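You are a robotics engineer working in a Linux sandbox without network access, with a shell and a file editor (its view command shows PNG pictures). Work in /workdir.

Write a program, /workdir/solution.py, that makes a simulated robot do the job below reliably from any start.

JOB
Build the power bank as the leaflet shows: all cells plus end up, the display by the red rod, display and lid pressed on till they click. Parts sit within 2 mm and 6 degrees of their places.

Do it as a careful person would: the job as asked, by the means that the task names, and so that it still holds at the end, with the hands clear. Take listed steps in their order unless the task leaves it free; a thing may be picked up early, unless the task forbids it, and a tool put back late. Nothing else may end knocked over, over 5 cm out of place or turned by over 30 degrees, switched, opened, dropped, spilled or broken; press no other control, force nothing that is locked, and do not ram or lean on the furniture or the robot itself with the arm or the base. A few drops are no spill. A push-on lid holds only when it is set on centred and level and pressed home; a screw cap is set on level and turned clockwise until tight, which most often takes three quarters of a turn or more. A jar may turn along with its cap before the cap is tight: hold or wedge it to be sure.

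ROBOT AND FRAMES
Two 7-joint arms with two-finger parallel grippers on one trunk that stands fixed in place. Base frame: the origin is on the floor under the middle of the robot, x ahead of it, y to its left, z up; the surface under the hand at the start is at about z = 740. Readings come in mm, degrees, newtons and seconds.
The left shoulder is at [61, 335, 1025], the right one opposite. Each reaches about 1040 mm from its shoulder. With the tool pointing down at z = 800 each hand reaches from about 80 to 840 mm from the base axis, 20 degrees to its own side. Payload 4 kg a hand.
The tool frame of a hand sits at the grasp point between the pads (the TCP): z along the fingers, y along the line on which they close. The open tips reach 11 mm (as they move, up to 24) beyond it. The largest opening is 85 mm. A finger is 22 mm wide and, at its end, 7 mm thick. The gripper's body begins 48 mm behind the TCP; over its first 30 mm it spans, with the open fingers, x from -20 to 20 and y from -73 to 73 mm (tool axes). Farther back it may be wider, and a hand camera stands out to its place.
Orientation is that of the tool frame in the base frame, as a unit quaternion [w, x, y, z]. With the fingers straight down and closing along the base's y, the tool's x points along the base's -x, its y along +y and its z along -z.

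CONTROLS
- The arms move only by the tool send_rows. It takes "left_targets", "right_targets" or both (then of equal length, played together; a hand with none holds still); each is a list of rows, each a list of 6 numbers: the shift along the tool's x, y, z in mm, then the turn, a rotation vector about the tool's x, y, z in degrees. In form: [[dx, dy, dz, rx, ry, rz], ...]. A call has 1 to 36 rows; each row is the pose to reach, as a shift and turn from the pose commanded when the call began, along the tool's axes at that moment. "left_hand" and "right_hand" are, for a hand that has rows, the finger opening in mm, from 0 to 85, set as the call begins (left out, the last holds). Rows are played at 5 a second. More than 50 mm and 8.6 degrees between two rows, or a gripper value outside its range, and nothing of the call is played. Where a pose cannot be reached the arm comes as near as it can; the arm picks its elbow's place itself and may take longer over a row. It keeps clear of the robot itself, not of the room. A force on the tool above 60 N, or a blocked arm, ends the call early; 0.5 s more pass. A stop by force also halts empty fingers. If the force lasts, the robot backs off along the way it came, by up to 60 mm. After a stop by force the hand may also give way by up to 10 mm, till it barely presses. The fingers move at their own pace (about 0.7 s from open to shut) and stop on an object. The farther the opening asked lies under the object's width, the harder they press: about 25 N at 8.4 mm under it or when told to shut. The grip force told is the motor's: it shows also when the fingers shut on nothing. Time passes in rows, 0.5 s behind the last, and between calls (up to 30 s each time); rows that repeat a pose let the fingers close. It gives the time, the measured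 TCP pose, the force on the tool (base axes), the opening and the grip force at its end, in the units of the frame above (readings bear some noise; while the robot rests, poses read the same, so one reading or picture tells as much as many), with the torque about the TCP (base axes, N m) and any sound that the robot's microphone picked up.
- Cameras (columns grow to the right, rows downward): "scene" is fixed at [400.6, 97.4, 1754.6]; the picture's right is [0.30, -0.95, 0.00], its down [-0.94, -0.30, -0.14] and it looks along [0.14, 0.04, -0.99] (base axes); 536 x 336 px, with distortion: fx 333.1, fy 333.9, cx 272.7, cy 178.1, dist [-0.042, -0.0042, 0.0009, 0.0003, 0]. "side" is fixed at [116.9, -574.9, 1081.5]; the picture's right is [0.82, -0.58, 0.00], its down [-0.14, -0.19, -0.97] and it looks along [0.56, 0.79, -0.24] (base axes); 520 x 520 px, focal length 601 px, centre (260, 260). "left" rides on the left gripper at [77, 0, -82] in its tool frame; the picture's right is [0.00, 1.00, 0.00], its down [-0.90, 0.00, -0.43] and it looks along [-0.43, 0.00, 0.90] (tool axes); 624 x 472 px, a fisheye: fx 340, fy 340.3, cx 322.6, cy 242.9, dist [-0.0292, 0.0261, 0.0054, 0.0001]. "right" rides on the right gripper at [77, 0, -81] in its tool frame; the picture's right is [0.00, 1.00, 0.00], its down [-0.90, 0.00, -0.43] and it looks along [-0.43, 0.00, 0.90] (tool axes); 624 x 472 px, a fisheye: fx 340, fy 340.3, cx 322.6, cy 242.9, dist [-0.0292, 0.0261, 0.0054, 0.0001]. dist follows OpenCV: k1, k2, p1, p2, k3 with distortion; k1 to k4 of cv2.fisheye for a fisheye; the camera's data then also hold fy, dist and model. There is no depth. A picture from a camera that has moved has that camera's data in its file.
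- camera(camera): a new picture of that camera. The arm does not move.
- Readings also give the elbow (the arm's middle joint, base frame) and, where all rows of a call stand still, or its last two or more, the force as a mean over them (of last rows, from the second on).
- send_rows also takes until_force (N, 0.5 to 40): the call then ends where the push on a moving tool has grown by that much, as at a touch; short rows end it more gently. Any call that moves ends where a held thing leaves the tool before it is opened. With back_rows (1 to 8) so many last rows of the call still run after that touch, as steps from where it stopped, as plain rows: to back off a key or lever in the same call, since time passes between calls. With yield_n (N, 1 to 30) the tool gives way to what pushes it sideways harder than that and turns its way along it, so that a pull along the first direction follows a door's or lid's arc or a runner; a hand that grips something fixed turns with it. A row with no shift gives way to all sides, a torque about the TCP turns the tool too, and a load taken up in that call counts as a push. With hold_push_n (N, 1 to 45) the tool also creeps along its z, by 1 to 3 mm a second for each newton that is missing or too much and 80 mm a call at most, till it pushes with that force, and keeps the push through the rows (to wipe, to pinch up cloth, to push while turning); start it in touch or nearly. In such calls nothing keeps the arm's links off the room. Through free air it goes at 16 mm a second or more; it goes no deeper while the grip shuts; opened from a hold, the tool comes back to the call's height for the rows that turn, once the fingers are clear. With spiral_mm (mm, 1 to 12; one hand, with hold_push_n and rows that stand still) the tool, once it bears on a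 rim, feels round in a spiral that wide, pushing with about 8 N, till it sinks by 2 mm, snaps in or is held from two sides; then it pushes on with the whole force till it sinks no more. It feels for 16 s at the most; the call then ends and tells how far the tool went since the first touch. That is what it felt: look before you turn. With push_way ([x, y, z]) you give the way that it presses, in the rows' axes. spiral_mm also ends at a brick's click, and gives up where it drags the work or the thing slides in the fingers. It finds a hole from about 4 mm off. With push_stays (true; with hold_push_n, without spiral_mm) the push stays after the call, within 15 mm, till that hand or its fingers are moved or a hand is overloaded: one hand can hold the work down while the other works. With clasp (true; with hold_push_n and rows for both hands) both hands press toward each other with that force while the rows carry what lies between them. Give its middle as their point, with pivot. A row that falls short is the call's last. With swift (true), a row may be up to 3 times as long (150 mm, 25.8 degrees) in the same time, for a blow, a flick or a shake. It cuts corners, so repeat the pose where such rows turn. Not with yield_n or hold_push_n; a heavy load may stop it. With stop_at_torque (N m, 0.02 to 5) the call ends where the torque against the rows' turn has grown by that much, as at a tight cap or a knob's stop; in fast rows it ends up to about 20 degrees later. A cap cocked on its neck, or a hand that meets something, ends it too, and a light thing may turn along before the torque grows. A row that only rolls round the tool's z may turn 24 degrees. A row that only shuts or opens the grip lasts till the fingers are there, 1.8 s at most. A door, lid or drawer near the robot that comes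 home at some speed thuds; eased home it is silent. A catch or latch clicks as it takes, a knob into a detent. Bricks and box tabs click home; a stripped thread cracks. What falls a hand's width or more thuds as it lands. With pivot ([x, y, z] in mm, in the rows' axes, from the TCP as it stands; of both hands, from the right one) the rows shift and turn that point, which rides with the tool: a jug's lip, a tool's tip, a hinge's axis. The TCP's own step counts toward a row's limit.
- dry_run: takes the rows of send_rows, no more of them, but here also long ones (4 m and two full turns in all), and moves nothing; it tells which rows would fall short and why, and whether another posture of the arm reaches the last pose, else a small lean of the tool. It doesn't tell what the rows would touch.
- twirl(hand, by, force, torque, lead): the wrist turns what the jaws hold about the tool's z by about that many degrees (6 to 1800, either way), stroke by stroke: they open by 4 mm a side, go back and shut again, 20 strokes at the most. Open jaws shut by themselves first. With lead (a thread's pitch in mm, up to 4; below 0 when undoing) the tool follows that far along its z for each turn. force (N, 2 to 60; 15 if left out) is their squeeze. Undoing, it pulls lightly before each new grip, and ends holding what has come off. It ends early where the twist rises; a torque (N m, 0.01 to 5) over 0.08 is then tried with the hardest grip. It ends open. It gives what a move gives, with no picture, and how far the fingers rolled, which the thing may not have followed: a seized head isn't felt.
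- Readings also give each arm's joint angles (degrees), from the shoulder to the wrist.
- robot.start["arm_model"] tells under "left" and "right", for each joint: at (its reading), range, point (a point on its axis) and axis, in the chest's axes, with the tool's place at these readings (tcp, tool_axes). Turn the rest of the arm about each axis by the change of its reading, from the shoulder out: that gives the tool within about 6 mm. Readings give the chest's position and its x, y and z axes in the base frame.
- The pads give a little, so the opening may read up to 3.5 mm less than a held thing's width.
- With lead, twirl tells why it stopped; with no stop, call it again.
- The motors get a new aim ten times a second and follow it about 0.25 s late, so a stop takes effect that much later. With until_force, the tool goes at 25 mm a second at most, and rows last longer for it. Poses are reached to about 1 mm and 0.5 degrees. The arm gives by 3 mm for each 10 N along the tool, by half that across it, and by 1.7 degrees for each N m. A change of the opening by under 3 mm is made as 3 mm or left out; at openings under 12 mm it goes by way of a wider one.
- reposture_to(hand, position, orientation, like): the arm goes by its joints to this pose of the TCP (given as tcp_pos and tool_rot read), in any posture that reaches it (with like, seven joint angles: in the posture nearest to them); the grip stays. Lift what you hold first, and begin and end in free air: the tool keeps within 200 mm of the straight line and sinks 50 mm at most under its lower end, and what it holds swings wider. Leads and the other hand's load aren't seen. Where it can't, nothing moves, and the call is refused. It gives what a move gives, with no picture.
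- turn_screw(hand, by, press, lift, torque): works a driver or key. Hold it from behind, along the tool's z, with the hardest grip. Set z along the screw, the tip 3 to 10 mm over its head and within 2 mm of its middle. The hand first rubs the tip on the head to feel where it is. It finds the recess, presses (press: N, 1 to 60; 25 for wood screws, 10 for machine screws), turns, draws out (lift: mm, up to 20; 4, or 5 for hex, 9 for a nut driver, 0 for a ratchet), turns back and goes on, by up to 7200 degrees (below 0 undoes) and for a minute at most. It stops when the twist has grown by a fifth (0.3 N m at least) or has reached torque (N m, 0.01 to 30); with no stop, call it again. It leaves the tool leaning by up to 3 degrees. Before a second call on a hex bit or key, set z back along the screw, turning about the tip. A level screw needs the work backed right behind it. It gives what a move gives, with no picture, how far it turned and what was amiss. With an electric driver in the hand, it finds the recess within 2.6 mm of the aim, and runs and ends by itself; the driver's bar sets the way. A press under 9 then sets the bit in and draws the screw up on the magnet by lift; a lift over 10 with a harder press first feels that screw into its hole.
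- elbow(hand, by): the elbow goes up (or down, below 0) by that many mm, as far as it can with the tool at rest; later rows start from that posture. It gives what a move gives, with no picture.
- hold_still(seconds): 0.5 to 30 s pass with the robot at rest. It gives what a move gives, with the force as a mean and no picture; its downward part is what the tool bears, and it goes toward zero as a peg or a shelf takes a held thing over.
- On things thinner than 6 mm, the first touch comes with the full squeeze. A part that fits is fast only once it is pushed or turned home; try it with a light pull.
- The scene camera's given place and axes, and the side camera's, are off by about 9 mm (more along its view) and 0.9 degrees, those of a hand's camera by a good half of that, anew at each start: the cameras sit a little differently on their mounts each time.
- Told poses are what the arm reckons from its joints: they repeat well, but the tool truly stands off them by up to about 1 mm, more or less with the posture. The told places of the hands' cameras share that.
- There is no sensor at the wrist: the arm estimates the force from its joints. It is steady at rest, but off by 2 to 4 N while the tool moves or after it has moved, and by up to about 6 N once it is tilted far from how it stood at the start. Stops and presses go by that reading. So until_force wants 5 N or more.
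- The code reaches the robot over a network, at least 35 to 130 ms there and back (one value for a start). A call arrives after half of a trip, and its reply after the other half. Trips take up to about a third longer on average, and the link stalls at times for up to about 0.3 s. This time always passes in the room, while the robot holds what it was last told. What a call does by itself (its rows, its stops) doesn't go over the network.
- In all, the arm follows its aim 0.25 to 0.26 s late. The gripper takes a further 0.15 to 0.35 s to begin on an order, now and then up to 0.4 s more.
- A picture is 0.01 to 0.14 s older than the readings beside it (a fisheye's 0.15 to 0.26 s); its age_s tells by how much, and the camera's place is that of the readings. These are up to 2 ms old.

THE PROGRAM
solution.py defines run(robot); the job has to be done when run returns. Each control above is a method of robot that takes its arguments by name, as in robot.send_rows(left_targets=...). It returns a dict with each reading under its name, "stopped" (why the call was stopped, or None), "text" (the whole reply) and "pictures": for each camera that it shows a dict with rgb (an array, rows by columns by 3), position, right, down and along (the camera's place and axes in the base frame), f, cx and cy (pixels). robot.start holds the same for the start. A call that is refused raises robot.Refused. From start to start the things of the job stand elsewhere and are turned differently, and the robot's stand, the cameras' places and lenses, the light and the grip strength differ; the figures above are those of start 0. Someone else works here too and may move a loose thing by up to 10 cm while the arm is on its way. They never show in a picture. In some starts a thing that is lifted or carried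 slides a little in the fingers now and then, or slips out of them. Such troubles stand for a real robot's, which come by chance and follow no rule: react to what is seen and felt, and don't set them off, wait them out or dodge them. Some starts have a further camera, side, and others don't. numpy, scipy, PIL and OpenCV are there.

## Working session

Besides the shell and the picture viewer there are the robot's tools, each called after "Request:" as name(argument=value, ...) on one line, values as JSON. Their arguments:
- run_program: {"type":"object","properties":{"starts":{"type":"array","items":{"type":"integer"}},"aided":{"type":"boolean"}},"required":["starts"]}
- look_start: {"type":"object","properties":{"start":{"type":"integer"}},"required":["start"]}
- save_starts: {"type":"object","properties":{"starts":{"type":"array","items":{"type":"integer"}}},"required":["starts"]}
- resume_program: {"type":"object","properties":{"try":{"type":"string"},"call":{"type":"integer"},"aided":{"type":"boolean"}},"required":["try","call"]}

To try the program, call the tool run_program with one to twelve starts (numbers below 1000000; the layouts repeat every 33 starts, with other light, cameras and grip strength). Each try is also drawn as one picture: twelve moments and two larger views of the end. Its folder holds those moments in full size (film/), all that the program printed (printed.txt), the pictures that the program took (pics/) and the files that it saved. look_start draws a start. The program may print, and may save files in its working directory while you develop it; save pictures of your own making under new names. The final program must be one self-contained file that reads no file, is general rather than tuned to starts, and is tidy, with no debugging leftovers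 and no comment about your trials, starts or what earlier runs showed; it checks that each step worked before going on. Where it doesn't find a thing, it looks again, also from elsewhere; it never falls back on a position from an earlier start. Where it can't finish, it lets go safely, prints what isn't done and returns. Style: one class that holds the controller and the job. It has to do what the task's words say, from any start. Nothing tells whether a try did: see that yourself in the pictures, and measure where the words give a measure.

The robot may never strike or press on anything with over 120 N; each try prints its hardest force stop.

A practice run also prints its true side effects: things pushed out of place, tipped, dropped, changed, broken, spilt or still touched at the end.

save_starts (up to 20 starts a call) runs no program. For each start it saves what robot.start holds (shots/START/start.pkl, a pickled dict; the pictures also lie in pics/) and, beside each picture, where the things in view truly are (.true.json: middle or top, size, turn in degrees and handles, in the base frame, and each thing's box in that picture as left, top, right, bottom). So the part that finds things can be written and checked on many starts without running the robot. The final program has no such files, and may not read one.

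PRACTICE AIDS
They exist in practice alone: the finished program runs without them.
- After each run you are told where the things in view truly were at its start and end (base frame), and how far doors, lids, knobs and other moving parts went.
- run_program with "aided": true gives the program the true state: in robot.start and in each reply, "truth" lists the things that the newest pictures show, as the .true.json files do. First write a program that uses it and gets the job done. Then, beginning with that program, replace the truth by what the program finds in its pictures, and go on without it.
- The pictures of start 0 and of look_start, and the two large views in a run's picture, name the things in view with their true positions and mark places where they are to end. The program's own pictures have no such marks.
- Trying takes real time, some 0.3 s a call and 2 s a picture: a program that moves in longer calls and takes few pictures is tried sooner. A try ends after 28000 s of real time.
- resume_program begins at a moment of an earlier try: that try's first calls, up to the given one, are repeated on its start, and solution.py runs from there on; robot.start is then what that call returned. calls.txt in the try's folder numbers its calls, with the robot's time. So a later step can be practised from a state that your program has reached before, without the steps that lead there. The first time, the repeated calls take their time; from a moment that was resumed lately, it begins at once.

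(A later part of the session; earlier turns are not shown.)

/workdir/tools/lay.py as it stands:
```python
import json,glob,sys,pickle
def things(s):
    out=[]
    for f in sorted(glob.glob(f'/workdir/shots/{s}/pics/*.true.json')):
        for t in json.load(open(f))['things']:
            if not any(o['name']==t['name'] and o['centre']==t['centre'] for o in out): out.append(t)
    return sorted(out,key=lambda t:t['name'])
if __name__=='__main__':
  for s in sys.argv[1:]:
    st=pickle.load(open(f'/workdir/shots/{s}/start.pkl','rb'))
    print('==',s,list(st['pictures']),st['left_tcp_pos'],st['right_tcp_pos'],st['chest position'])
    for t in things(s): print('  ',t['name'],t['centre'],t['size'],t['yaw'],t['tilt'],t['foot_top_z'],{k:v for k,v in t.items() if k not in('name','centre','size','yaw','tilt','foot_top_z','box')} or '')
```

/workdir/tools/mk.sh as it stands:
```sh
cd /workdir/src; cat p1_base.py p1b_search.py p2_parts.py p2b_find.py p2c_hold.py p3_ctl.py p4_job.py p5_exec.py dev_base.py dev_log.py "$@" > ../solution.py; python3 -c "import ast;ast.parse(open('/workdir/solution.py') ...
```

```bash
cd /workdir; cat src/p2_parts.py
```

```text
# ---------------------------------------------------------------- the bench, in the jig's frame

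TABLE, MAT, CEILING = -16.5, -10.5, 110
SAG = 18
ROD = 65.5
PITCH = 20.8
BORES = PITCH * np.arange(-2.5, 3)

JIG_FRAME = [slab(0, 83, 24.6, 2.5, -10, 0, "t"), slab(0, 73.1, 14.6, 0.2, -5, 0, "h")]
RODS = [disc(x, 1.55, 4, 82, "s") for x in (-ROD, ROD)]
JIG = shape(*JIG_FRAME, *RODS)
RISERS = [(shift(y=110), slab(215, 50, 6.5, 0, MAT, -3.5)), (shift(y=52), slab(215, 50, 6.5, 0, MAT, -3.5))]
GROUND = [(shift(), slab(0, 2000, 2000, 0, -60, TABLE)), (shift(y=55), slab(0, 340, 160, 0, -60, MAT)), *RISERS]
RINGS = [(shift(y=y), disc(x, 13.2, MAT, 0)) for x in (160, 215, 270) for y in (-5, -60)]
RING_BOXES = np.array([apply(pose, box_of(ring)) for pose, ring in RINGS])
MAT_BOXES = np.array([apply(pose, box_of(prism)) + [[-1], [1]] for pose, prism in GROUND[1:]])
SIGN = shift(y=209), slab(0, 40, 9, 0, MAT, 23)
LEAFLET = frame((0, 236, TABLE), roll=-28) @ shift(y=10), slab(-12, 252, 10, 0, 0, 320)
CHARGER = shift(y=98), slab(-525, 150, 45, 0, TABLE, 20)
CABLES = shift(y=-45), slab(-550, 152, 68, 0, TABLE, -11)
SCREENS = [(LEAFLET[0], box_of(LEAFLET[1]))]
FIXTURES = [
    (shift(), JIG_FRAME[0]), (shift(), slab(0, 71.5, 13.1, 8.5, 0, 4.2)),
    *[(shift(), disc(x, 2.5, 0, 85)) for x in (-ROD, ROD)],
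    *RINGS, SIGN, LEAFLET, CHARGER, CABLES]
LOOK_ALIKES = [SIGN, LEAFLET, CHARGER, (shift(), JIG_FRAME[0])]
STACK = shift(), slab(0, 68, 6, 0, -10, 85)

# Regions to search: the spots that the right hand looks at (the left one mirrors them), middle and half size.
ON_MAT = ((100, 135), (300, 135), (300, -75), (100, -75)), (0, 20), (440, 260)
ROUND_MAT = ((100, -250), (340, -250), (500, -130), (500, 90)), (0, -80), (660, 360)


def ground_under(spot, half, things=()):
    """Points all over a foot of that half size, and the height under them of the ground or of low things on it."""
    foot = np.array(list(itertools.product(np.linspace(-1, 1, 29), np.linspace(-1, 1, 9), [0]))) * (*half, 1)
    points, heights = apply(frame((*spot[:2, 3], 0), heading(spot)), foot), np.full(len(foot), TABLE)
    for pose, prism in [*GROUND, *things]:
        above, below = (apply(inv(pose), points + (0, 0, z)) for z in (50, -50))
        tops = (50 - 100 * free_share(above, below, box_of(prism))).round(1)
        heights = np.maximum(heights, tops) if tops.max() < 25 else heights
    return foot, heights


def settled(spot, half, things):
    """The ways in which a flat foot of that half size can come to rest at a spot, on the things or not, as poses."""
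    planes = set()
    for foot, heights in (ground_under(spot, half), ground_under(spot, half, things)):
        planes |= {(height, 0, 0) for height in heights if np.mean(heights == height) > 0.4}
        if np.ptp(heights):
            planes |= {tuple(linprog((1, x, y), -np.c_[np.ones(len(foot)), foot[:, :2]], -heights,
                                     bounds=(None, None)).x.round(3))
                       for x, y in np.array([(0.08, 0), (-0.08, 0), (0, 0.3), (0, -0.3)]) * half}
    return [frame((*spot[:2, 3], z), heading(spot), *np.degrees(np.arctan((-along, across))))
            for z, along, across in planes if np.hypot(along, across) < 0.7]


def solids(obstacles):
    """Packs (pose, prism) pairs into arrays."""
    return SimpleNamespace(
        centres=np.array([apply(pose, box_of(prism).mean(0)) for pose, prism in obstacles]),
        axes=np.array([pose[:3, :3].T for pose, _ in obstacles]),
        cores=np.array([(*(prism.half - prism.radius), (prism.high - prism.low) / 2) for _, prism in obstacles]),
        radii=np.array([prism.radius for _, prism in obstacles]))


def clearance(pose, boxes, packed):
    """Least gap between boxes that ride with the pose and the solids, by separating axes."""
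    own = np.broadcast_to(pose[:3, :3].T, packed.axes.shape)
    crossed = np.cross(packed.axes[:, :, None], own[:, None]).reshape(-1, 9, 3) + (0, 0, 1e-6)
    axes = np.concatenate([packed.axes, own, crossed / norm(crossed, axis=2, keepdims=True)], 1)
    shares = np.abs(axes @ packed.axes.transpose(0, 2, 1))
    theirs = (shares * packed.cores[:, None]).sum(2) + packed.radii[:, None] * norm(shares[..., :2], axis=2)
    ours = np.abs(axes @ pose[:3, :3]) @ (boxes[:, 1] - boxes[:, 0]).T / 2
    apart = np.abs(axes @ apply(pose, boxes.mean(1)).T - axes @ packed.centres[..., None])
    return (apart - ours - theirs[..., None]).max(1).min()


GROUND_SOLIDS = solids(GROUND)


# ---------------------------------------------------------------- the parts

def rod_holes(z):
    return [disc(x, 2.1, 0, z, "h") for x in (-ROD, ROD)]


def resting(body, pitch=0, roll=0):
    """A way to lie: the part's pose over the middle of its foot, and the foot's half size."""
    turn = frame(pitch=pitch, roll=roll) @ shift(z=-body.high / 2)
    spans = np.abs(turn[:3, :3]) @ (*body.half, body.high / 2)
    foot = np.maximum(spans[:2] - (0.3, 0.95 if abs(pitch) == 90 else 0) * np.array(body.radius), 0.5)
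    return SimpleNamespace(pose=shift(z=spans[2]) @ turn, foot=foot, upright=not (pitch or roll))


def grip_of(width, tip, span, length, offsets=(0,), pose=shift(), tilts=(0, 15, 30, 45, 60), max_tilt=30):
    """A way to take a part by two faces that are width apart and 2 * length long.

    tip is the usual height of the finger tips on the part and span the heights that they may have;
    pose places the grip, offsets move it along the faces and tilts lean the hand; max_tilt is
    the most that the hand may lean while it fits the part, below 0 for a grip that only moves it.
    """
    return SimpleNamespace(width=width, tip=tip, span=span, length=length, offsets=offsets,
                           pose=pose, tilts=tilts, max_tilt=max_tilt)


def kind_of(name, prisms, colour, grips, lying=(), directed=False, mottle=0.11):
    """A kind of part: colour is its tint and mottle how far it may look off that,
    lying its other ways to lie; directed if its ends differ."""
    body = prisms[0]
    return SimpleNamespace(
        name=name, model=shape(*prisms), body=body, colour=np.array(colour), mottle=mottle, grips=grips,
        directed=directed, round=body.half[0] == body.radius, repeating=any(prism.x == BORES[0] for prism in prisms),
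        solids=[body] + [prism for prism in prisms[1:] if "o" in prism.edges or not prism.edges],
        rests=[resting(body, *angles) for angles in ((), *lying)])


def end_grip(width, tip, span):
    """A grip from beyond an end of a long part, to draw it out of a tight spot."""
    return grip_of(width, tip, span, 62, (-56, 56), tilts=(0, 30, 45, 60), max_tilt=-1)


NEUTRAL = (-0.02, -0.03)
ALONG = (0, -18, 18, -36, 36)
SPRING_BOARD = kind_of(
    "spring board", [slab(0, 70, 11, 7.4, 0, 1.6, "t"), *rod_holes(1.6), *[disc(x, 6.4, 0, 1.6, "h") for x in BORES],
                     slab(0, 58.4, 6.4, 6.4, 1.6, 5.2)],
    (-0.25, -0.21), [grip_of(22, -3.5, (-5.8, -2), 60, ALONG),
                     grip_of(12.6, 1.8, (1.8, 2), 60, (0, -PITCH, PITCH), tilts=(0,))], mottle=0.17)
GREY_HOLDER = kind_of(
    "grey holder", [slab(0, 70.5, 12, 7.6, 0, 18, "tbs"), *rod_holes(18), *[disc(x, 9.5, 0, 18, "h") for x in BORES]],
    NEUTRAL, [grip_of(24, 5, (2, 11), 60, ALONG), end_grip(24, 9, (2, 13))])
CELL = kind_of(
    "cell", [disc(0, 9.1, 0, 65), disc(0, 9.05, 1, 64, "tbs"), disc(0, 7.4, 0, 65, "h"), disc(0, 3.3, 0, 65, "h")],
    (0.12, 0.22), [grip_of(18.2, 35, (20, 55), 0),
                   grip_of(18.2, 26, (20, 55), 0, (-3, 3), tilts=(45, 60, 90, 135), max_tilt=-1),
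                   *[grip_of(width, tip, (-9, 9), 32, offsets, frame((0, 0, 32.5), 0, pitch) @ frame(yaw=yaw), (0,), -1)
                     for width, tip, offsets, yaw in ((18.2, -3, range(-27, 28, 9), 0), (65, -2, (0, -6, 6), 90))
                     for pitch in (90, -90)]],
    [(90, 0), (0, 180)], mottle=0.09)
WHITE_HOLDER = kind_of(
    "white holder", [slab(0, 70.5, 12, 7.55, 0, 12, "tbs"), *rod_holes(12), *[disc(x, 4.5, 0, 12, "h") for x in BORES]],
    NEUTRAL, [grip_of(24, 2.5, (2, 7), 60, ALONG), end_grip(24, 2.5, (2, 7))])
CONTROL_BOARD = kind_of(
    "control board", [slab(0, 70, 11, 7.4, 0, 1.6, "t"), *rod_holes(1.6),
                      *[slab(x, 7.4, 3.7, 0.2, 1.6, 13.3, "to") for x in (-44, -22)],
                      slab(12, 4.5, 4.5, 0.2, 1.6, 5.2, "to"), slab(42, 13, 5.9, 0.2, 1.6, 5.1, "tbo")],
    (-0.11, 0.2), [grip_of(7.4, 3.8, (2.8, 8), 17, (0, -11, 11), shift(x=-33))], directed=True)
DISPLAY = kind_of(
    "display", [slab(0, 15, 8, 0.3, 0, 8, "bs"), slab(0, 14.25, 7.15, 0.2, 0, 8, "h"),
                slab(-1.2, 10.75, 4.65, 0.2, 0, 8, "h"), slab(10.4, 1, 1.85, 0.2, 0, 8, "h"),
                *[slab(x, 1.85, 2.65, 0.2, 0, 8, "h") for x in (-8.25, -3.65, 0.9, 5.5)]],
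    (-0.04, 0), [grip_of(16, 2.2, (2, 4.5), 14, (0, -8, 8), max_tilt=15),
                 grip_of(30, 2, (2, 4.5), 6, (0, -5, 5), frame(yaw=90), max_tilt=-1)], directed=True)
BUTTON = kind_of(
    "button", [disc(0, 6, 1.5, 10.5), disc(0, 5.95, 1.5, 9.5, "tso"), disc(0, 7.3, 0.45, 1.5, "b")],
    (0.26, -0.2), [grip_of(12, 2.8, (2, 6), 0, (0, -6, 6), max_tilt=15),
                   grip_of(12, -3.5, (-4, 7.5), 0, (-2.5, 2.5), tilts=(45,), max_tilt=-1),
                   grip_of(10.5, -4, (-6, 0), 0, (0, -6, 6), frame((0, 0, 5.25), roll=90), (0,), -1)], [(96, 0)])
SLEEVE = kind_of(
    "sleeve", [slab(0, 73, 14.6, 10, 0, 88, "tbs"), slab(0, 71.5, 13.1, 8.5, 0, 88, "h")],
    (-0.07, -0.06), [grip_of(29.2, 63, (40, 75), 60, ALONG), end_grip(29.2, 63, (40, 75))], [(0, 90)])
LID = kind_of(
    "lid", [slab(0, 73, 14.55, 10.2, 6.5, 9, "tbo"), *[slab(x, 8, 4.2, 0.2, 0, 9, "h") for x in (-44, -22)],
            disc(12, 6.8, 0, 9, "h"), slab(42, 15.8, 8.6, 0.2, 0, 9, "h")],
    NEUTRAL, [grip_of(29, 4.5, (2, 4.5), 60, ALONG[:3], max_tilt=0),
              grip_of(29, 2, (2, 5), 60, ALONG, max_tilt=-1), end_grip(29, 2, (2, 5))], directed=True)


def step_of(kind, x, z, entry, touch, on=None, aside=55, drop=0, clicks=False):
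    """A step of the leaflet: the part's seat in the jig, the height at which it first meets the stack,
    where on it the finger tips may press, the part that it is aligned with, how far beside the stack
    it is checked and how far above its seat it is let go."""
    return SimpleNamespace(kind=kind, pose=shift(x, 0, z), entry=entry, touch=touch, on=on, aside=aside,
                           drop=drop, clicks=clicks)


STEPS = [
    step_of(SPRING_BOARD, 0, 4.2, 84, shift(z=5.2), drop=5),
    step_of(GREY_HOLDER, 0, 5.9, 84, shift(z=18)),
    *[step_of(CELL, x, 8.8, 24, frame((0, 0, 65), 90), on=GREY_HOLDER) for x in BORES],
    step_of(WHITE_HOLDER, 0, 64, 84, shift(z=12)),
    step_of(CONTROL_BOARD, 0, 75.7, 84, shift(-33, 0, 13.3)),
    step_of(DISPLAY, 42, 81.3, 85, shift(z=8), on=CONTROL_BOARD, aside=44, drop=0.7, clicks=True),
    step_of(BUTTON, 12, 82.2, 85, None, on=CONTROL_BOARD, aside=44),
    step_of(SLEEVE, 0, 0, 86, shift(-7, -16, 88), on=WHITE_HOLDER),
    step_of(LID, 0, 82, 90, shift(-7, 0, 9), on=CONTROL_BOARD, aside=44, drop=2, clicks=True)]
KINDS = {step.kind.name: step.kind for step in STEPS}
NUDGES = np.array([(0, -0.9), (0, 0.9), (-1, 0), (1, 0)])
```

```bash
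cd /workdir/runs/051_start475; cut -c1-200 log.txt | tail -16
```

```text
  mv l call 2 t 909 [ -6.4    0.14 119.83  -0.21] e [ 0.6  -0.14  0.39] 9   F [1.8, 0.9, 1.8] o 0.0  load None
  mv l call 3 t 912 [ -6.3    0.44 117.03  -0.21] e [  0.7   -0.44 -16.81] 8 STOP  F [0.8, 0.5, 2.4] o 0.0  load None
  mv l call 4 t 914 [ -6.6    0.34 116.93  -0.21] e [-0.24 -0.03 -1.9 ] 15   F [1.0, 0.3, 4.8] o 0.0  load None
  mv l call 5 t 915 [ -6.6    0.04 116.83  -0.21] e [-0.18  0.14 -3.8 ] 15   F [1.5, -0.1, 6.9] o 0.0  load None
  mv l call 6 t 916 [ -6.5    0.24 116.73  -0.21] e [-0.02 -0.19 -5.7 ] 15   F [1.1, 0.1, 10.0] o 0.0  load None
  mv l call 7 t 917 [ -6.5    0.44 116.63  -0.21] e [ 0.03 -0.52 -7.6 ] 15   F [0.5, 0.4, 12.7] o 0.0  load None
  mv l call 8 t 918 [ -6.3    0.64 116.53  -0.22] e [ 0.29 -0.86 -9.5 ] 15   F [0.1, 0.8, 15.4] o 0.0  load None
  mv l call 9 t 920 [ -6.3    0.74 115.63  -0.22] e [  0.35  -1.09 -10.6 ] 15   F [0.0, 0.1, 17.3] o 0.0  load None
  mv l call 10 t 921 [ -6.4    0.44 115.23  -0.22] e [  0.31  -0.92 -12.2 ] 15   F [-0.4, 0.3, 18.8] o 0.0 snap load None
  mv l call 11 t 922 [ -6.3    0.64 115.23  -0.22] e [  0.47  -1.25 -14.2 ] 15   F [-1.3, 0.9, 22.4] o 0.0  load None
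  FELT lid True
```

```bash
cd /workdir; bash tools/mk.sh; cat tools/b.sh; cat tools/lib.py; grep -n "PLAN\|PRINT\|LOWER" runs/047_start485/log.txt | cut -c1-170 | tail -22
```

```text
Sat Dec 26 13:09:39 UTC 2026
# notable lines of a batch: b.sh 036
for d in /workdir/runs/$1_start*; do echo "== $(basename $d) plans $(grep -c ^PLAN $d/log.txt) detours $(grep -c detour $d/log.txt)"; grep -E "^(PRINT|  HIGH|TESTSLIP|PLAN.*SHOVE|Traceback|[A-Za-z]*Error)|LOWER.*False|SEATED.*False|FELT.*False|UNSEEN|REVIEW.*False|SHORT|thud|HEARD" $d/log.txt | sed 's/np.float64//;s/STOP stopped in row.*measured one//' | cut -c1-${2:-150} | uniq -c | head -${3:-14}; done
import sys,pickle,glob,os,time;sys.path.insert(0,'/workdir/tools')
src=''.join(open(f).read() for f in sorted(glob.glob('/workdir/src/p[0-9]*.py'),key=lambda f:f.replace('_',' ')))
exec(src)
np.set_printoptions(precision=2,suppress=True,linewidth=200)
from mont import grid,gam
def show(p): return np.r_[p[:3, 3], Rotation.from_matrix(p[:3, :3]).as_euler('ZYX', degrees=True)]
def lv(run,n):
    run=run.rstrip('/');d=f'/workdir/runs/{run}';d=d if os.path.isdir(d) else sorted(glob.glob(d+'*'))[0]
    v=SimpleNamespace(**pickle.load(open(f'{d}/v{n:02d}.pkl','rb')));v.image=cv2.GaussianBlur(v.image.astype(np.float32),(0,0),.6) if v.image.dtype==np.uint8 else v.image.astype(np.float32)
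    if not hasattr(v,'hand_boxes'): v.hand_boxes=hand_boxes(v.opening)[1:]+[[-1.2],[1.2]]
    return v
def rgb(v): return gam(np.clip(v.image,0,255),.7)
def crop(v,X,r,size=400,fits=()):
    c=project(v,apply(inv(v.camera),X));s=size/(2*r)
    A=np.array([[s,0,size/2-s*c[0]],[0,s,size/2-s*c[1]]])
    im=cv2.warpAffine(rgb(v),A,(size,size),flags=cv2.INTER_CUBIC)
    for f in fits:
        for m in f.matches:
            if m.view is v:
                for u,o,g in zip(m.pixels,m.offsets,m.contrast):
                    q=A@np.r_[u,1];cv2.circle(im,(int(round(q[0])),int(round(q[1]))),1,(0,255,0) if abs(o)<.7 and g>8 else (255,0,0),0)
    return im
CAL=pickle.load(open('/workdir/tools/cal17.pkl','rb'))
def survey17(s,idx=(7,8,9,10,17,18,19,20)):
    V=[lv(f'017_start{s}',i) for i in idx]
    for v in V: v.camera=v.tool@CAL[s,v.hand][0]
    return V,CAL[s,'left'][1]

from lay import things
NAMES = {'green spring board': 'spring board', 'tall grey cell holder': 'grey holder', 'purple cell': 'cell', 'white cell holder': 'white holder',
         'blue control board': 'control board', 'charge display': 'display', 'orange button': 'button', 'aluminium sleeve': 'sleeve', 'black port lid': 'lid'}
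271:  LOWER cell (np.float64(-1.0),) True
282:PLAN 6 cell call 217 ('cell', 'right', (0, 0, 0, 0), 0, 'cost 0.5', 'direct') 0s
315:  LOWER cell (np.float64(-1.0),) True
326:PLAN 7 cell call 244 ('cell', 'right', (0, 0, 0, 0), 0, 'cost 0.0', 'direct') 0s
358:  LOWER cell (np.float64(-1.0),) True
369:PLAN 8 white holder call 270 ('white holder', 'left', (0, 0, 0, 0), 0, 'cost 0.5', 'direct') 0s
394:  LOWER white holder (np.float64(1.0),) True
405:PLAN 9 control board call 296 ('control board', 'left', (0, 0, 0, 180), 0, 'cost 0.0', 'direct') 0s
427:  LOWER control board (np.float64(1.0),) True
438:PLAN 10 display call 321 ('display', 'right', (0, 8, 0, 180), 0, 'cost 1.4', 'direct') 0s
465:  LOWER display (np.float64(1.0),) True
474:PLAN 11 button call 350 ('button', 'left', (0, 6, 0, 0), 0, 'cost 1.3', 'direct') 0s
564:  LOWER button (np.float64(1.0),) False
639:  LOWER button (np.float64(-1.0),) False
714:  LOWER button (np.float64(1.0),) False
715:PRINT Setback: the button does not go into its seat
729:PLAN 11 button call 455 ('button', 'left', (0, 0, 0, 0), 0, 'cost 0.0', 'direct') 0s
754:  LOWER button (np.float64(1.0),) True
761:PLAN 12 sleeve call 479 ('sleeve', 'left', (0, 0, 0, 0), 0, 'cost 0.0', 'direct') 0s
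795:  LOWER sleeve (np.float64(1.0),) True
806:PLAN 13 lid call 505 ('lid', 'left', (0, 0, 0, 0), 0, 'cost 0.0', 'direct') 0s
836:  LOWER lid (np.float64(-1.0),) True
```

```bash
cd /workdir; grep -n "PLAN\|PRINT\|REVIEW" runs/047_start479/log.txt | cut -c1-190 | head -30; echo; grep -n "PLAN\|PRINT" runs/047_start474/log.txt | cut -c1-190 | head -30
```

```text
39:PLAN 0 spring board call 62 ('spring board', 'right', (1, 0, 0, 0), 0, 'cost 1.1', 'direct') 0s
44:  REVIEW spring board True [214.82 110.13  -3.43   0.02  -0.1   -0.21] sc 0.70 st 0.01
55:PRINT Setback: the spring board slipped out of the fingers
115:PLAN 0 spring board call 104 ('SHOVE', 'spring board', 'right', array([-37.99,   0.77,  -0.2 ]), array([ 236.56,  130.05,   19.87,   -1.14,   19.7 , -179.95])) 7s
119:  REVIEW spring board True [151.96 131.54 -10.13 178.85   0.35  -0.04] sc 0.77 st 0.03
141:PLAN 0 spring board call 120 ('SHOVE', 'spring board', 'right', array([-38.  ,   0.37,  -0.01]), array([ 233.93,  130.19,   19.64,  179.43,  -19.98, -179.98])) 7s
145:  REVIEW spring board True [150.56 131.28  -9.94  -0.68  -0.01  -0.01] sc 0.68 st 0.10
167:PLAN 0 spring board call 135 ('SHOVE', 'spring board', 'left', array([37.97,  1.46,  0.01]), array([  57.26,  124.74,   19.56, -177.79,   20.02, -179.98])) 6s
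172:  REVIEW spring board True [142.11 127.93 -10.42   2.32  -0.14   0.02] sc 0.65 st 0.04
194:PLAN 0 spring board call 152 ('SHOVE', 'spring board', 'left', array([-37.98,  -1.24,  -0.06]), array([222.41, 121.87,  19.59,  91.9 , -19.99, 179.91])) 7s
198:  REVIEW spring board True [146.81 127.37 -10.51   1.94   0.03   0.03] sc 0.62 st 0.13
220:PLAN 0 spring board call 167 ('SHOVE', 'spring board', 'right', array([-37.98,  -1.32,  -0.19]), array([221.61, 130.24,  17.45,   1.99,  -0.29, 179.94])) 7s
224:  REVIEW spring board True [146.17 127.66  -9.95   1.99  -0.37  -0.03] sc 0.80 st 0.04
246:PLAN 0 spring board call 183 ('spring board', 'left', (1, 0, 0, 0), 0, 'cost 1.5', 'direct') 0s
250:  REVIEW spring board True [114.14 126.79 -10.74   2.75  -0.04  -0.01] sc 0.71 st 0.02
278:PLAN 1 grey holder call 209 ('grey holder', 'left', (0, -18, 0, 0), 0, 'cost 2.0', 'direct') 0s
283:  REVIEW grey holder True [-214.78   69.91  -10.48   -0.      0.05   -0.01] sc 0.89 st 0.06
317:PLAN 2 cell call 235 ('cell', 'left', (0, 0, 0, 0), 0, 'cost 0.0', 'direct') 0s
322:  REVIEW cell True [270.36 -59.32 -10.54   0.     0.04   0.07] sc 0.64 st 0.04
361:PLAN 3 cell call 262 ('cell', 'left', (0, 0, 0, 0), 0, 'cost 0.0', 'direct') 0s
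365:  REVIEW cell True [118.26 -47.01 -10.52  -0.     0.05  -0.03] sc 0.73 st 0.04
404:PLAN 4 cell call 288 ('cell', 'left', (0, 0, 0, 0), 0, 'cost 0.0', 'direct') 0s
409:  REVIEW cell True [215.57 -59.58 -10.67  -0.    -0.16  -0.03] sc 0.71 st 0.04
448:PLAN 5 cell call 314 ('cell', 'left', (0, 0, 0, 0), 0, 'cost 0.0', 'direct') 0s
453:  REVIEW cell True [215.2   -4.99 -10.63  -0.     0.08  -0.38] sc 0.76 st 0.04
492:PLAN 6 cell call 340 ('cell', 'left', (0, 0, 0, 0), 0, 'cost 0.0', 'direct') 0s
497:  REVIEW cell True [159.77  -4.9  -11.04  -0.     0.27  -0.24] sc 0.82 st 0.04
536:PLAN 7 cell call 366 ('cell', 'right', (0, 0, 0, 0), 0, 'cost 0.5', 'direct') 0s
540:  REVIEW cell True [306.86  -9.57 -10.51  -0.     0.13   0.24] sc 0.65 st 0.03
579:PLAN 8 white holder call 393 ('white holder', 'left', (0, 0, 0, 0), 0, 'cost 0.5', 'direct') 0s

40:PLAN 0 spring board call 62 ('spring board', 'right', (0, 18, -15, 0), 0, 'cost 3.0', 'direct') 0s
72:PLAN 1 grey holder call 87 ('grey holder', 'left', (0, 18, -15, 0), 0, 'cost 3.5', 'direct') 0s
111:PLAN 2 cell call 114 ('cell', 'left', (0, 0, 0, 0), 0, 'cost 0.0', 'direct') 0s
155:PLAN 3 cell call 140 ('cell', 'left', (0, 0, 0, 0), 0, 'cost 0.0', 'direct') 0s
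199:PLAN 4 cell call 167 ('cell', 'left', (1, 3, -135, 0), 0, 'cost 69.2', ('detour', array([-147.5,   65. ,   -1.4,   -0. ,  -90. ,    0. ]))) 52s
205:PLAN 4 cell call 170 ('cell', 'left', (0, 0, 0, 0), 0, 'cost 0.0', 'direct') 0s
248:PLAN 5 cell call 196 ('SHOVE', 'cell', 'right', array([-68.  ,  -0.  ,   0.23]), array([ 280.3 ,  -89.81,   21.16,    0.04,   20.19, -179.88])) 39s
254:PLAN 5 cell call 200 ('cell', 'left', (0, 0, 0, 0), 0, 'cost 0.5', 'direct') 0s
297:PLAN 6 cell call 227 None 14s
298:PRINT Setback: there is no way to take the cell
318:PLAN 6 cell call 255 ('cell', 'left', (0, 0, 0, 0), 0, 'cost 0.5', 'direct') 0s
362:PLAN 7 cell call 282 ('cell', 'left', (0, 0, 0, 0), 0, 'cost 0.0', 'direct') 0s
405:PLAN 8 white holder call 308 ('white holder', 'left', (0, 0, 0, 0), 0, 'cost 0.0', 'direct') 0s
441:PLAN 9 control board call 333 ('control board', 'left', (0, -11, 0, 0), -8, 'cost 18.1', ('detour', array([ 90. , 100. , -10.5, 135. ,   0. ,   0. ]))) 2s
465:PLAN 9 control board call 356 ('control board', 'left', (0, 0, 0, 0), 0, 'cost 0.0', 'direct') 0s
497:PLAN 10 display call 381 ('display', 'right', (1, 0, -15, 180), 0, 'cost 9.5', ('detour', array([ 90. , 100. , -10.5,   0. ,   0. ,   0. ]))) 1s
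524:PLAN 10 display call 404 ('display', 'left', (0, 0, 0, 0), 0, 'cost 0.5', 'direct') 0s
558:PLAN 11 button call 432 ('button', 'left', (0, 0, 0, 0), 0, 'cost 0.0', 'direct') 0s
593:PLAN 12 sleeve call 457 ('sleeve', 'left', (0, 0, 0, 0), -4, 'cost 11.8', ('detour', array([  0. , 100. , -10.5,   0. ,   0. ,   0. ]))) 1s
626:PLAN 12 sleeve call 480 ('sleeve', 'left', (0, 0, 0, 0), 0, 'cost 0.0', 'direct') 0s
668:PLAN 13 lid call 505 ('lid', 'left', (0, 0, 0, 0), 0, 'cost 0.0', 'direct') 0s
```

```bash
cd /workdir; sed -n 115,246p runs/047_start479/log.txt | grep -v "fit \|view\|STOCK" | cut -c1-190
```

```text
PLAN 0 spring board call 104 ('SHOVE', 'spring board', 'right', array([-37.99,   0.77,  -0.2 ]), array([ 236.56,  130.05,   19.87,   -1.14,   19.7 , -179.95])) 7s
  REVIEW spring board True [151.96 131.54 -10.13 178.85   0.35  -0.04] sc 0.77 st 0.03
  mv r call 110 t 218 [235.16 129.78  32.14  -0.83] e [-0.34  0.06 -0.09] 9   F [2.3, 1.0, 0.8] o 0.0  load None
  mv r call 111 t 219 [235.76 129.48  19.84  -0.92] e [ 0.33  0.35 -0.02] 9   F [2.9, 1.6, 0.8] o 0.0  load None
  mv r call 112 t 222 [198.16 130.79  21.24  -0.82] e [ 0.16 -0.2  -1.65] 8   F [0.7, -0.2, 3.8] o 0.0  load None
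  mv r call 113 t 223 [202.56 130.09  21.34  -0.92] e [-0.58  0.61  0.13]    F [1.6, 2.3, 1.2] o 0.0  load None
    grey holder True [-214.78   69.58  -10.85    0.07   -0.13   -0.03] sc 0.90 st 0.04 m 0.00
    sleeve True [-272.99  174.65  -11.79  119.99    0.19    0.01] sc 0.69 st 0.00 m 0.00
    lid True [-272.81  -97.1   -10.64   20.84    0.12   -0.01] sc 0.73 st 0.00 m 0.00
    cell True [307.13 -10.12 -10.42  -0.    -0.08  -0.26] sc 0.72 st 0.02 m 0.00
    control board True [-56.98 109.93 -11.58  45.61  -0.16  -0.47] sc 0.77 st 0.01 m 0.00
    cell True [118.25 -47.28 -10.98  -0.    -0.02  -0.22] sc 0.75 st 0.03 m 0.00
    white holder True [-214.74    9.66  -10.68    0.     -0.06    0.05] sc 0.70 st 0.02 m 0.00
    button True [215.07 147.81 -10.65  -0.    -0.     0.  ] sc 0.59 st 0.01 m 0.00
    cell True [160.02  -5.71 -10.87  -0.     0.08  -0.62] sc 0.61 st 0.02 m 0.00
    cell True [270.27 -59.61 -10.54   0.    -0.11   0.12] sc 0.65 st 0.02 m 0.00
    cell True [215.17  -5.49 -10.63  -0.     0.03  -0.44] sc 0.61 st 0.03 m 0.00
    cell True [215.39 -59.64 -10.61  -0.    -0.14   0.18] sc 0.59 st 0.03 m 0.00
    display True [271.1  197.06 -10.86  56.64   0.05   0.13] sc 0.66 st 0.01 m 0.00
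    spring board True [150.26 131.    -9.94  -0.57  -0.02  -0.02] sc 0.72 st 0.06 m 1.34
PLAN 0 spring board call 120 ('SHOVE', 'spring board', 'right', array([-38.  ,   0.37,  -0.01]), array([ 233.93,  130.19,   19.64,  179.43,  -19.98, -179.98])) 7s
  REVIEW spring board True [150.56 131.28  -9.94  -0.68  -0.01  -0.01] sc 0.68 st 0.10
  mv r call 125 t 256 [234.76 130.18  31.94 179.22] e [-0.45 -0.1  -0.32] 9   F [1.1, 0.0, 1.6] o 0.0  load None
  mv r call 126 t 257 [234.66 130.28  19.14 179.3 ] e [-0.57 -0.    0.32] 9   F [0.1, 1.0, 0.8] o 0.0  load None
  mv r call 127 t 260 [199.46 130.09  20.54 179.3 ] e [-2.72 -0.53 -1.97] 8 STOP  F [1.4, 1.6, 0.3] o 0.0  load None
  mv r call 128 t 261 [204.06 130.49  19.04 179.3 ] e [-0.13  0.45  1.55]    F [2.4, 0.8, 0.8] o 0.0  load None
    grey holder True [-214.78   69.58  -10.85    0.07   -0.13   -0.03] sc 0.90 st 0.04 m 0.00
    sleeve True [-272.99  174.65  -11.79  119.99    0.19    0.01] sc 0.69 st 0.00 m 0.00
    lid True [-272.81  -97.1   -10.64   20.84    0.12   -0.01] sc 0.73 st 0.00 m 0.00
    cell True [307.13 -10.12 -10.42  -0.    -0.08  -0.26] sc 0.72 st 0.02 m 0.00
    control board True [-56.98 109.93 -11.58  45.61  -0.16  -0.47] sc 0.77 st 0.01 m 0.00
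    cell True [118.25 -47.28 -10.98  -0.    -0.02  -0.22] sc 0.75 st 0.03 m 0.00
    white holder True [-214.74    9.66  -10.68    0.     -0.06    0.05] sc 0.70 st 0.02 m 0.00
    button True [215.07 147.81 -10.65  -0.    -0.     0.  ] sc 0.59 st 0.01 m 0.00
    cell True [160.02  -5.71 -10.87  -0.     0.08  -0.62] sc 0.61 st 0.02 m 0.00
    cell True [270.27 -59.61 -10.54   0.    -0.11   0.12] sc 0.65 st 0.02 m 0.00
    cell True [215.17  -5.49 -10.63  -0.     0.03  -0.44] sc 0.61 st 0.03 m 0.00
    cell True [215.39 -59.64 -10.61  -0.    -0.14   0.18] sc 0.59 st 0.03 m 0.00
    display True [271.1  197.06 -10.86  56.64   0.05   0.13] sc 0.66 st 0.01 m 0.00
    spring board True [140.89 127.94  -9.96   2.2   -0.02  -0.02] sc 0.69 st 0.08 m 1.25
PLAN 0 spring board call 135 ('SHOVE', 'spring board', 'left', array([37.97,  1.46,  0.01]), array([  57.26,  124.74,   19.56, -177.79,   20.02, -179.98])) 6s
  mv l call 137 t 293 [  58.87  124.02  137.39 -177.88] e [-1.78 -0.78 -0.27]    F [-2.0, 1.3, -0.2] o 85.1  load None
  REVIEW spring board True [142.11 127.93 -10.42   2.32  -0.14   0.02] sc 0.65 st 0.04
  mv l call 141 t 302 [  58.57  123.52   31.29 -177.88] e [-0.04 -1.01  0.19] 9   F [-2.2, 0.8, 2.3] o 0.0  load None
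  mv l call 142 t 303 [  58.67  123.82   18.59 -177.93] e [-0.08 -0.72  0.4 ] 9   F [-2.3, 1.1, 0.8] o 0.0  load None
  mv l call 143 t 305 [  95.97  126.36   20.89 -177.88] e [-0.28  0.39 -1.96] 8   F [-1.4, 3.6, 4.3] o 0.0  load None
  mv l call 144 t 306 [  91.37  125.06   20.69 -177.79] e [-0.27 -1.13  0.31]    F [-1.9, 0.3, 2.1] o 0.0  load None
    grey holder True [-214.78   69.58  -10.85    0.07   -0.13   -0.03] sc 0.90 st 0.04 m 0.00
    sleeve True [-272.99  174.65  -11.79  119.99    0.19    0.01] sc 0.69 st 0.00 m 0.00
    lid True [-272.81  -97.1   -10.64   20.84    0.12   -0.01] sc 0.73 st 0.00 m 0.00
    cell True [307.13 -10.12 -10.42  -0.    -0.08  -0.26] sc 0.72 st 0.02 m 0.00
    control board True [-56.98 109.93 -11.58  45.61  -0.16  -0.47] sc 0.77 st 0.01 m 0.00
    cell True [118.25 -47.28 -10.98  -0.    -0.02  -0.22] sc 0.75 st 0.03 m 0.00
    white holder True [-214.74    9.66  -10.68    0.     -0.06    0.05] sc 0.70 st 0.02 m 0.00
    button True [215.07 147.81 -10.65  -0.    -0.     0.  ] sc 0.59 st 0.01 m 0.00
    cell True [160.02  -5.71 -10.87  -0.     0.08  -0.62] sc 0.61 st 0.02 m 0.00
    cell True [270.27 -59.61 -10.54   0.    -0.11   0.12] sc 0.65 st 0.02 m 0.00
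    cell True [215.17  -5.49 -10.63  -0.     0.03  -0.44] sc 0.61 st 0.03 m 0.00
    cell True [215.39 -59.64 -10.61  -0.    -0.14   0.18] sc 0.59 st 0.03 m 0.00
    display True [271.1  197.06 -10.86  56.64   0.05   0.13] sc 0.66 st 0.01 m 0.00
    spring board True [146.83 127.69 -10.08   1.87  -0.09  -0.01] sc 0.78 st 0.04 m 1.39
PLAN 0 spring board call 152 ('SHOVE', 'spring board', 'left', array([-37.98,  -1.24,  -0.06]), array([222.41, 121.87,  19.59,  91.9 , -19.99, 179.91])) 7s
  REVIEW spring board True [146.81 127.37 -10.51   1.94   0.03   0.03] sc 0.62 st 0.13
  mv l call 157 t 350 [222.27 121.2   30.79  91.94] e [-0.55 -0.2   0.29] 9   F [0.1, 0.9, 2.9] o 0.0  load None
  mv l call 158 t 351 [222.07 121.39  19.29  91.96] e [-0.1  -0.4  -0.35] 9   F [0.6, 0.7, 2.0] o 0.0  load None
  mv l call 159 t 354 [184.87 120.56  19.39  91.96] e [ 0.31  0.39 -0.37] 8   F [0.6, -0.5, 2.6] o 0.0  load None
  mv l call 160 t 355 [190.47 120.36  19.79  91.96] e [-0.22  0.59 -0.5 ]    F [0.8, 0.5, 3.5] o 0.0  load None
    grey holder True [-214.78   69.58  -10.85    0.07   -0.13   -0.03] sc 0.90 st 0.04 m 0.00
    sleeve True [-272.99  174.65  -11.79  119.99    0.19    0.01] sc 0.69 st 0.00 m 0.00
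    lid True [-272.81  -97.1   -10.64   20.84    0.12   -0.01] sc 0.73 st 0.00 m 0.00
    cell True [307.13 -10.12 -10.42  -0.    -0.08  -0.26] sc 0.72 st 0.02 m 0.00
    control board True [-56.98 109.93 -11.58  45.61  -0.16  -0.47] sc 0.77 st 0.01 m 0.00
    cell True [118.25 -47.28 -10.98  -0.    -0.02  -0.22] sc 0.75 st 0.03 m 0.00
    white holder True [-214.74    9.66  -10.68    0.     -0.06    0.05] sc 0.70 st 0.02 m 0.00
    button True [215.07 147.81 -10.65  -0.    -0.     0.  ] sc 0.59 st 0.01 m 0.00
    cell True [160.02  -5.71 -10.87  -0.     0.08  -0.62] sc 0.61 st 0.02 m 0.00
    cell True [270.27 -59.61 -10.54   0.    -0.11   0.12] sc 0.65 st 0.02 m 0.00
    cell True [215.17  -5.49 -10.63  -0.     0.03  -0.44] sc 0.61 st 0.03 m 0.00
    cell True [215.39 -59.64 -10.61  -0.    -0.14   0.18] sc 0.59 st 0.03 m 0.00
    display True [271.1  197.06 -10.86  56.64   0.05   0.13] sc 0.66 st 0.01 m 0.00
    spring board True [146.4  127.59  -9.94   1.99  -0.29  -0.06] sc 0.79 st 0.02 m 1.45
PLAN 0 spring board call 167 ('SHOVE', 'spring board', 'right', array([-37.98,  -1.32,  -0.19]), array([221.61, 130.24,  17.45,   1.99,  -0.29, 179.94])) 7s
  REVIEW spring board True [146.17 127.66  -9.95   1.99  -0.37  -0.03] sc 0.80 st 0.04
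  mv r call 173 t 398 [221.56 130.29  29.64   1.77] e [0.21 0.01 0.28] 9   F [0.3, -1.0, 0.6] o 0.0  load None
  mv r call 174 t 400 [221.56 130.59  17.04   1.77] e [ 0.22 -0.29  0.51] 9   F [1.5, 0.2, 1.3] o 0.0  load None
  mv r call 175 t 402 [183.36 128.9   16.34   1.77] e [-0.02  0.07  1.02] 8   F [1.3, 0.1, 0.0] o 0.0  load None
  mv r call 176 t 403 [188.46 129.2   16.54   1.68] e [ 0.11 -0.12 -0.17]    F [0.9, 1.4, 0.4] o 0.0  load None
    grey holder True [-214.78   69.58  -10.85    0.07   -0.13   -0.03] sc 0.90 st 0.04 m 0.00
    sleeve True [-272.99  174.65  -11.79  119.99    0.19    0.01] sc 0.69 st 0.00 m 0.00
    lid True [-272.81  -97.1   -10.64   20.84    0.12   -0.01] sc 0.73 st 0.00 m 0.00
    cell True [307.13 -10.12 -10.42  -0.    -0.08  -0.26] sc 0.72 st 0.02 m 0.00
    control board True [-56.98 109.93 -11.58  45.61  -0.16  -0.47] sc 0.77 st 0.01 m 0.00
    cell True [118.25 -47.28 -10.98  -0.    -0.02  -0.22] sc 0.75 st 0.03 m 0.00
    white holder True [-214.74    9.66  -10.68    0.     -0.06    0.05] sc 0.70 st 0.02 m 0.00
    button True [215.07 147.81 -10.65  -0.    -0.     0.  ] sc 0.59 st 0.01 m 0.00
    cell True [160.02  -5.71 -10.87  -0.     0.08  -0.62] sc 0.61 st 0.02 m 0.00
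    cell True [270.27 -59.61 -10.54   0.    -0.11   0.12] sc 0.65 st 0.02 m 0.00
    cell True [215.17  -5.49 -10.63  -0.     0.03  -0.44] sc 0.61 st 0.03 m 0.00
    cell True [215.39 -59.64 -10.61  -0.    -0.14   0.18] sc 0.59 st 0.03 m 0.00
    display True [271.1  197.06 -10.86  56.64   0.05   0.13] sc 0.66 st 0.01 m 0.00
    spring board True [114.41 126.85 -10.75   2.81  -0.01  -0.02] sc 0.79 st 0.04 m 1.49
PLAN 0 spring board call 183 ('spring board', 'left', (1, 0, 0, 0), 0, 'cost 1.5', 'direct') 0s
```

```bash
cd /workdir; sed -n 1,40p runs/047_start474/log.txt | grep -v "fit \|view" | cut -c1-190; sed -n 199,204p runs/047_start474/log.txt | cut -c1-190;  sed -n 248,256p runs/047_start474/log.txt | cut -c1-190; sed -n 297,322p runs/047_start474/log.txt | grep -v "fit \|view"| cut -c1-190
```

```text
  mv l call 3 t 12 [567.2  160.4  219.3  -18.76] e [0.6  0.79 0.7 ]    F [0.2, 0.1, -0.2] o 85.1  load None
  mv l call 4 t 13 [566.4  161.6  220.2  -18.89] e [-0.55 -0.09 -0.2 ]    F [0.3, -0.7, -0.6] o 85.1  load None
CAL left [619.92 180.33 756.18 -90.12   0.     0.  ] [-0.22 -3.59  1.15 -0.14 -0.45 -0.04]
  mv r call 44 t 74 [ 17.48 -20.44 150.5  153.49] e [-0.35 -0.85  1.11]    F [1.2, 0.6, 0.4] o 85.1  load None
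CAL right [619.45 180.41 756.34 -89.85   0.     0.  ] [ 5.93 -2.64 -7.84 -0.03  0.26 -0.  ]
STOCK 99s
    sleeve True [-157.19  155.03  -11.13    3.84    0.08   -0.23] sc 0.80 st 0.02 m 1.63
    grey holder True [-256.07   76.42  -10.59  155.9     0.05    0.32] sc 0.86 st 0.04 m 1.51
    white holder True [-214.75    9.47  -10.47    0.05   -0.03   -0.2 ] sc 0.69 st 0.01 m 1.31
    spring board True [215.17 109.9   -3.57   0.04   0.02  -0.18] sc 0.72 st 0.08 m 1.29
    control board True [ 30.11  67.94 -10.78  -4.98  -0.04  -0.25] sc 0.80 st 0.03 m 1.25
    cell True [160.07  -5.06 -10.75  -0.    -0.05   0.03] sc 0.60 st 0.02 m 1.24
    lid True [-314.98  -38.51  -10.91 -176.65    0.18   -0.3 ] sc 0.74 st 0.02 m 1.23
    cell True [269.7   -5.59 -10.69  -0.    -0.02  -0.11] sc 0.61 st 0.02 m 1.22
    cell False [ 216.16   -6.54   54.45   -0.     -0.16 -179.97] sc 0.53 st 0.05 m 1.19
    button True [ 13.17  95.67 -10.76  -0.    -0.01   0.  ] sc 0.64 st 0.02 m 1.13
    cell False [190.57 -39.9   54.08  -0.     0.12 179.78] sc 0.55 st 0.03 m 1.10
    cell False [ 246.03  -89.88   54.52    0.      0.19 -179.89] sc 0.62 st 0.03 m 1.06
    display True [244.81 162.7  -10.51  -0.19   0.02  -0.08] sc 0.64 st 0.01 m 1.01
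    cell False [ 123.76 -129.69   48.78   -0.      0.09 -179.86] sc 0.61 st 0.01 m 0.98
PLAN 0 spring board call 62 ('spring board', 'right', (0, 18, -15, 0), 0, 'cost 3.0', 'direct') 0s
PLAN 4 cell call 167 ('cell', 'left', (1, 3, -135, 0), 0, 'cost 69.2', ('detour', array([-147.5,   65. ,   -1.4,   -0. ,  -90. ,    0. ]))) 52s
  view 39 t 361
    fit cell sc 0.83 n 162 pose [ 124.62 -129.65   48.28   -0.     -0.11 -179.88] d [0.97 0.12 0.22 0.12 0.11 0.  ]
    fit cell sc 0.79 n 162 pose [ 124.44 -129.69   48.55   -0.      0.02 -179.79] d [0.69 0.01 0.22 0.07 0.07 0.  ]
    fit cell sc 0.83 n 222 pose [ 125.08 -129.46  -16.79   -0.     -0.09    0.22] d [ 0.34  0.06 -0.07  0.1   0.02  0.  ]
  REVIEW cell True [ 125.08 -129.46  -16.79   -0.     -0.09    0.22] sc 0.83 st 0.02
PLAN 5 cell call 196 ('SHOVE', 'cell', 'right', array([-68.  ,  -0.  ,   0.23]), array([ 280.3 ,  -89.81,   21.16,    0.04,   20.19, -179.88])) 39s
  view 45 t 445
    fit cell sc 0.62 n 161 pose [ 246.22  -90.13   54.41    0.      0.08 -179.73] d [ 0.41  0.38  0.09  0.27 -0.08 -0.  ]
    fit cell sc 0.64 n 161 pose [ 246.24  -90.18   54.43    0.      0.27 -179.69] d [ 0.21  0.3   0.09  0.2  -0.08 -0.  ]
    fit cell sc 0.68 n 221 pose [245.64 -89.9  -10.57   0.     0.32   0.42] d [-0.3  -0.07 -0.    0.11  0.04 -0.  ]
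  REVIEW cell True [245.64 -89.9  -10.57   0.     0.32   0.42] sc 0.68 st 0.01
PLAN 5 cell call 200 ('cell', 'left', (0, 0, 0, 0), 0, 'cost 0.5', 'direct') 0s
  view 46 t 454
    fit cell sc 0.77 n 220 pose [246.11 -89.11 -10.53  -0.     0.15   0.25] d [ 0.47  0.79 -0.03  0.25  0.15  0.  ]
PLAN 6 cell call 227 None 14s
PRINT Setback: there is no way to take the cell
  mv l call 228 t 509 [  10.73    0.2   134.02 -179.88] e [-0.07 -0.18  0.35]    F [0.7, -1.2, -1.0] o 85.1  load None
  mv l call 230 t 511 [   9.93    0.2   184.32 -179.88] e [ 0.79 -0.17 -0.01]    F [0.4, -1.0, -0.5] o 85.1  load None
STOCK 75s
    sleeve True [-157.27  153.65  -11.07    3.84    0.16   -1.24] sc 0.66 st 0.02 m 1.50
    white holder True [-214.74    9.56  -10.5     0.02    0.02   -0.05] sc 0.68 st 0.02 m 1.28
    lid True [-314.92  -38.52  -10.86 -176.65    0.09   -0.25] sc 0.73 st 0.02 m 1.22
    cell True [214.89  -5.55 -10.93  -0.    -0.    -0.1 ] sc 0.54 st 0.02 m 1.20
    cell True [189.97 -39.89 -11.07  -0.     0.08  -0.17] sc 0.60 st 0.02 m 1.16
    control board True [ 29.94  68.13 -10.71  -5.18   0.13  -0.13] sc 0.70 st 0.04 m 1.11
    button True [ 13.25  95.22 -10.81  -0.     0.    -0.01] sc 0.58 st 0.02 m 1.02
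    display True [244.84 162.65 -10.59   0.02   0.03  -0.06] sc 0.64 st 0.01 m 1.01
PLAN 6 cell call 255 ('cell', 'left', (0, 0, 0, 0), 0, 'cost 0.5', 'direct') 0s
```

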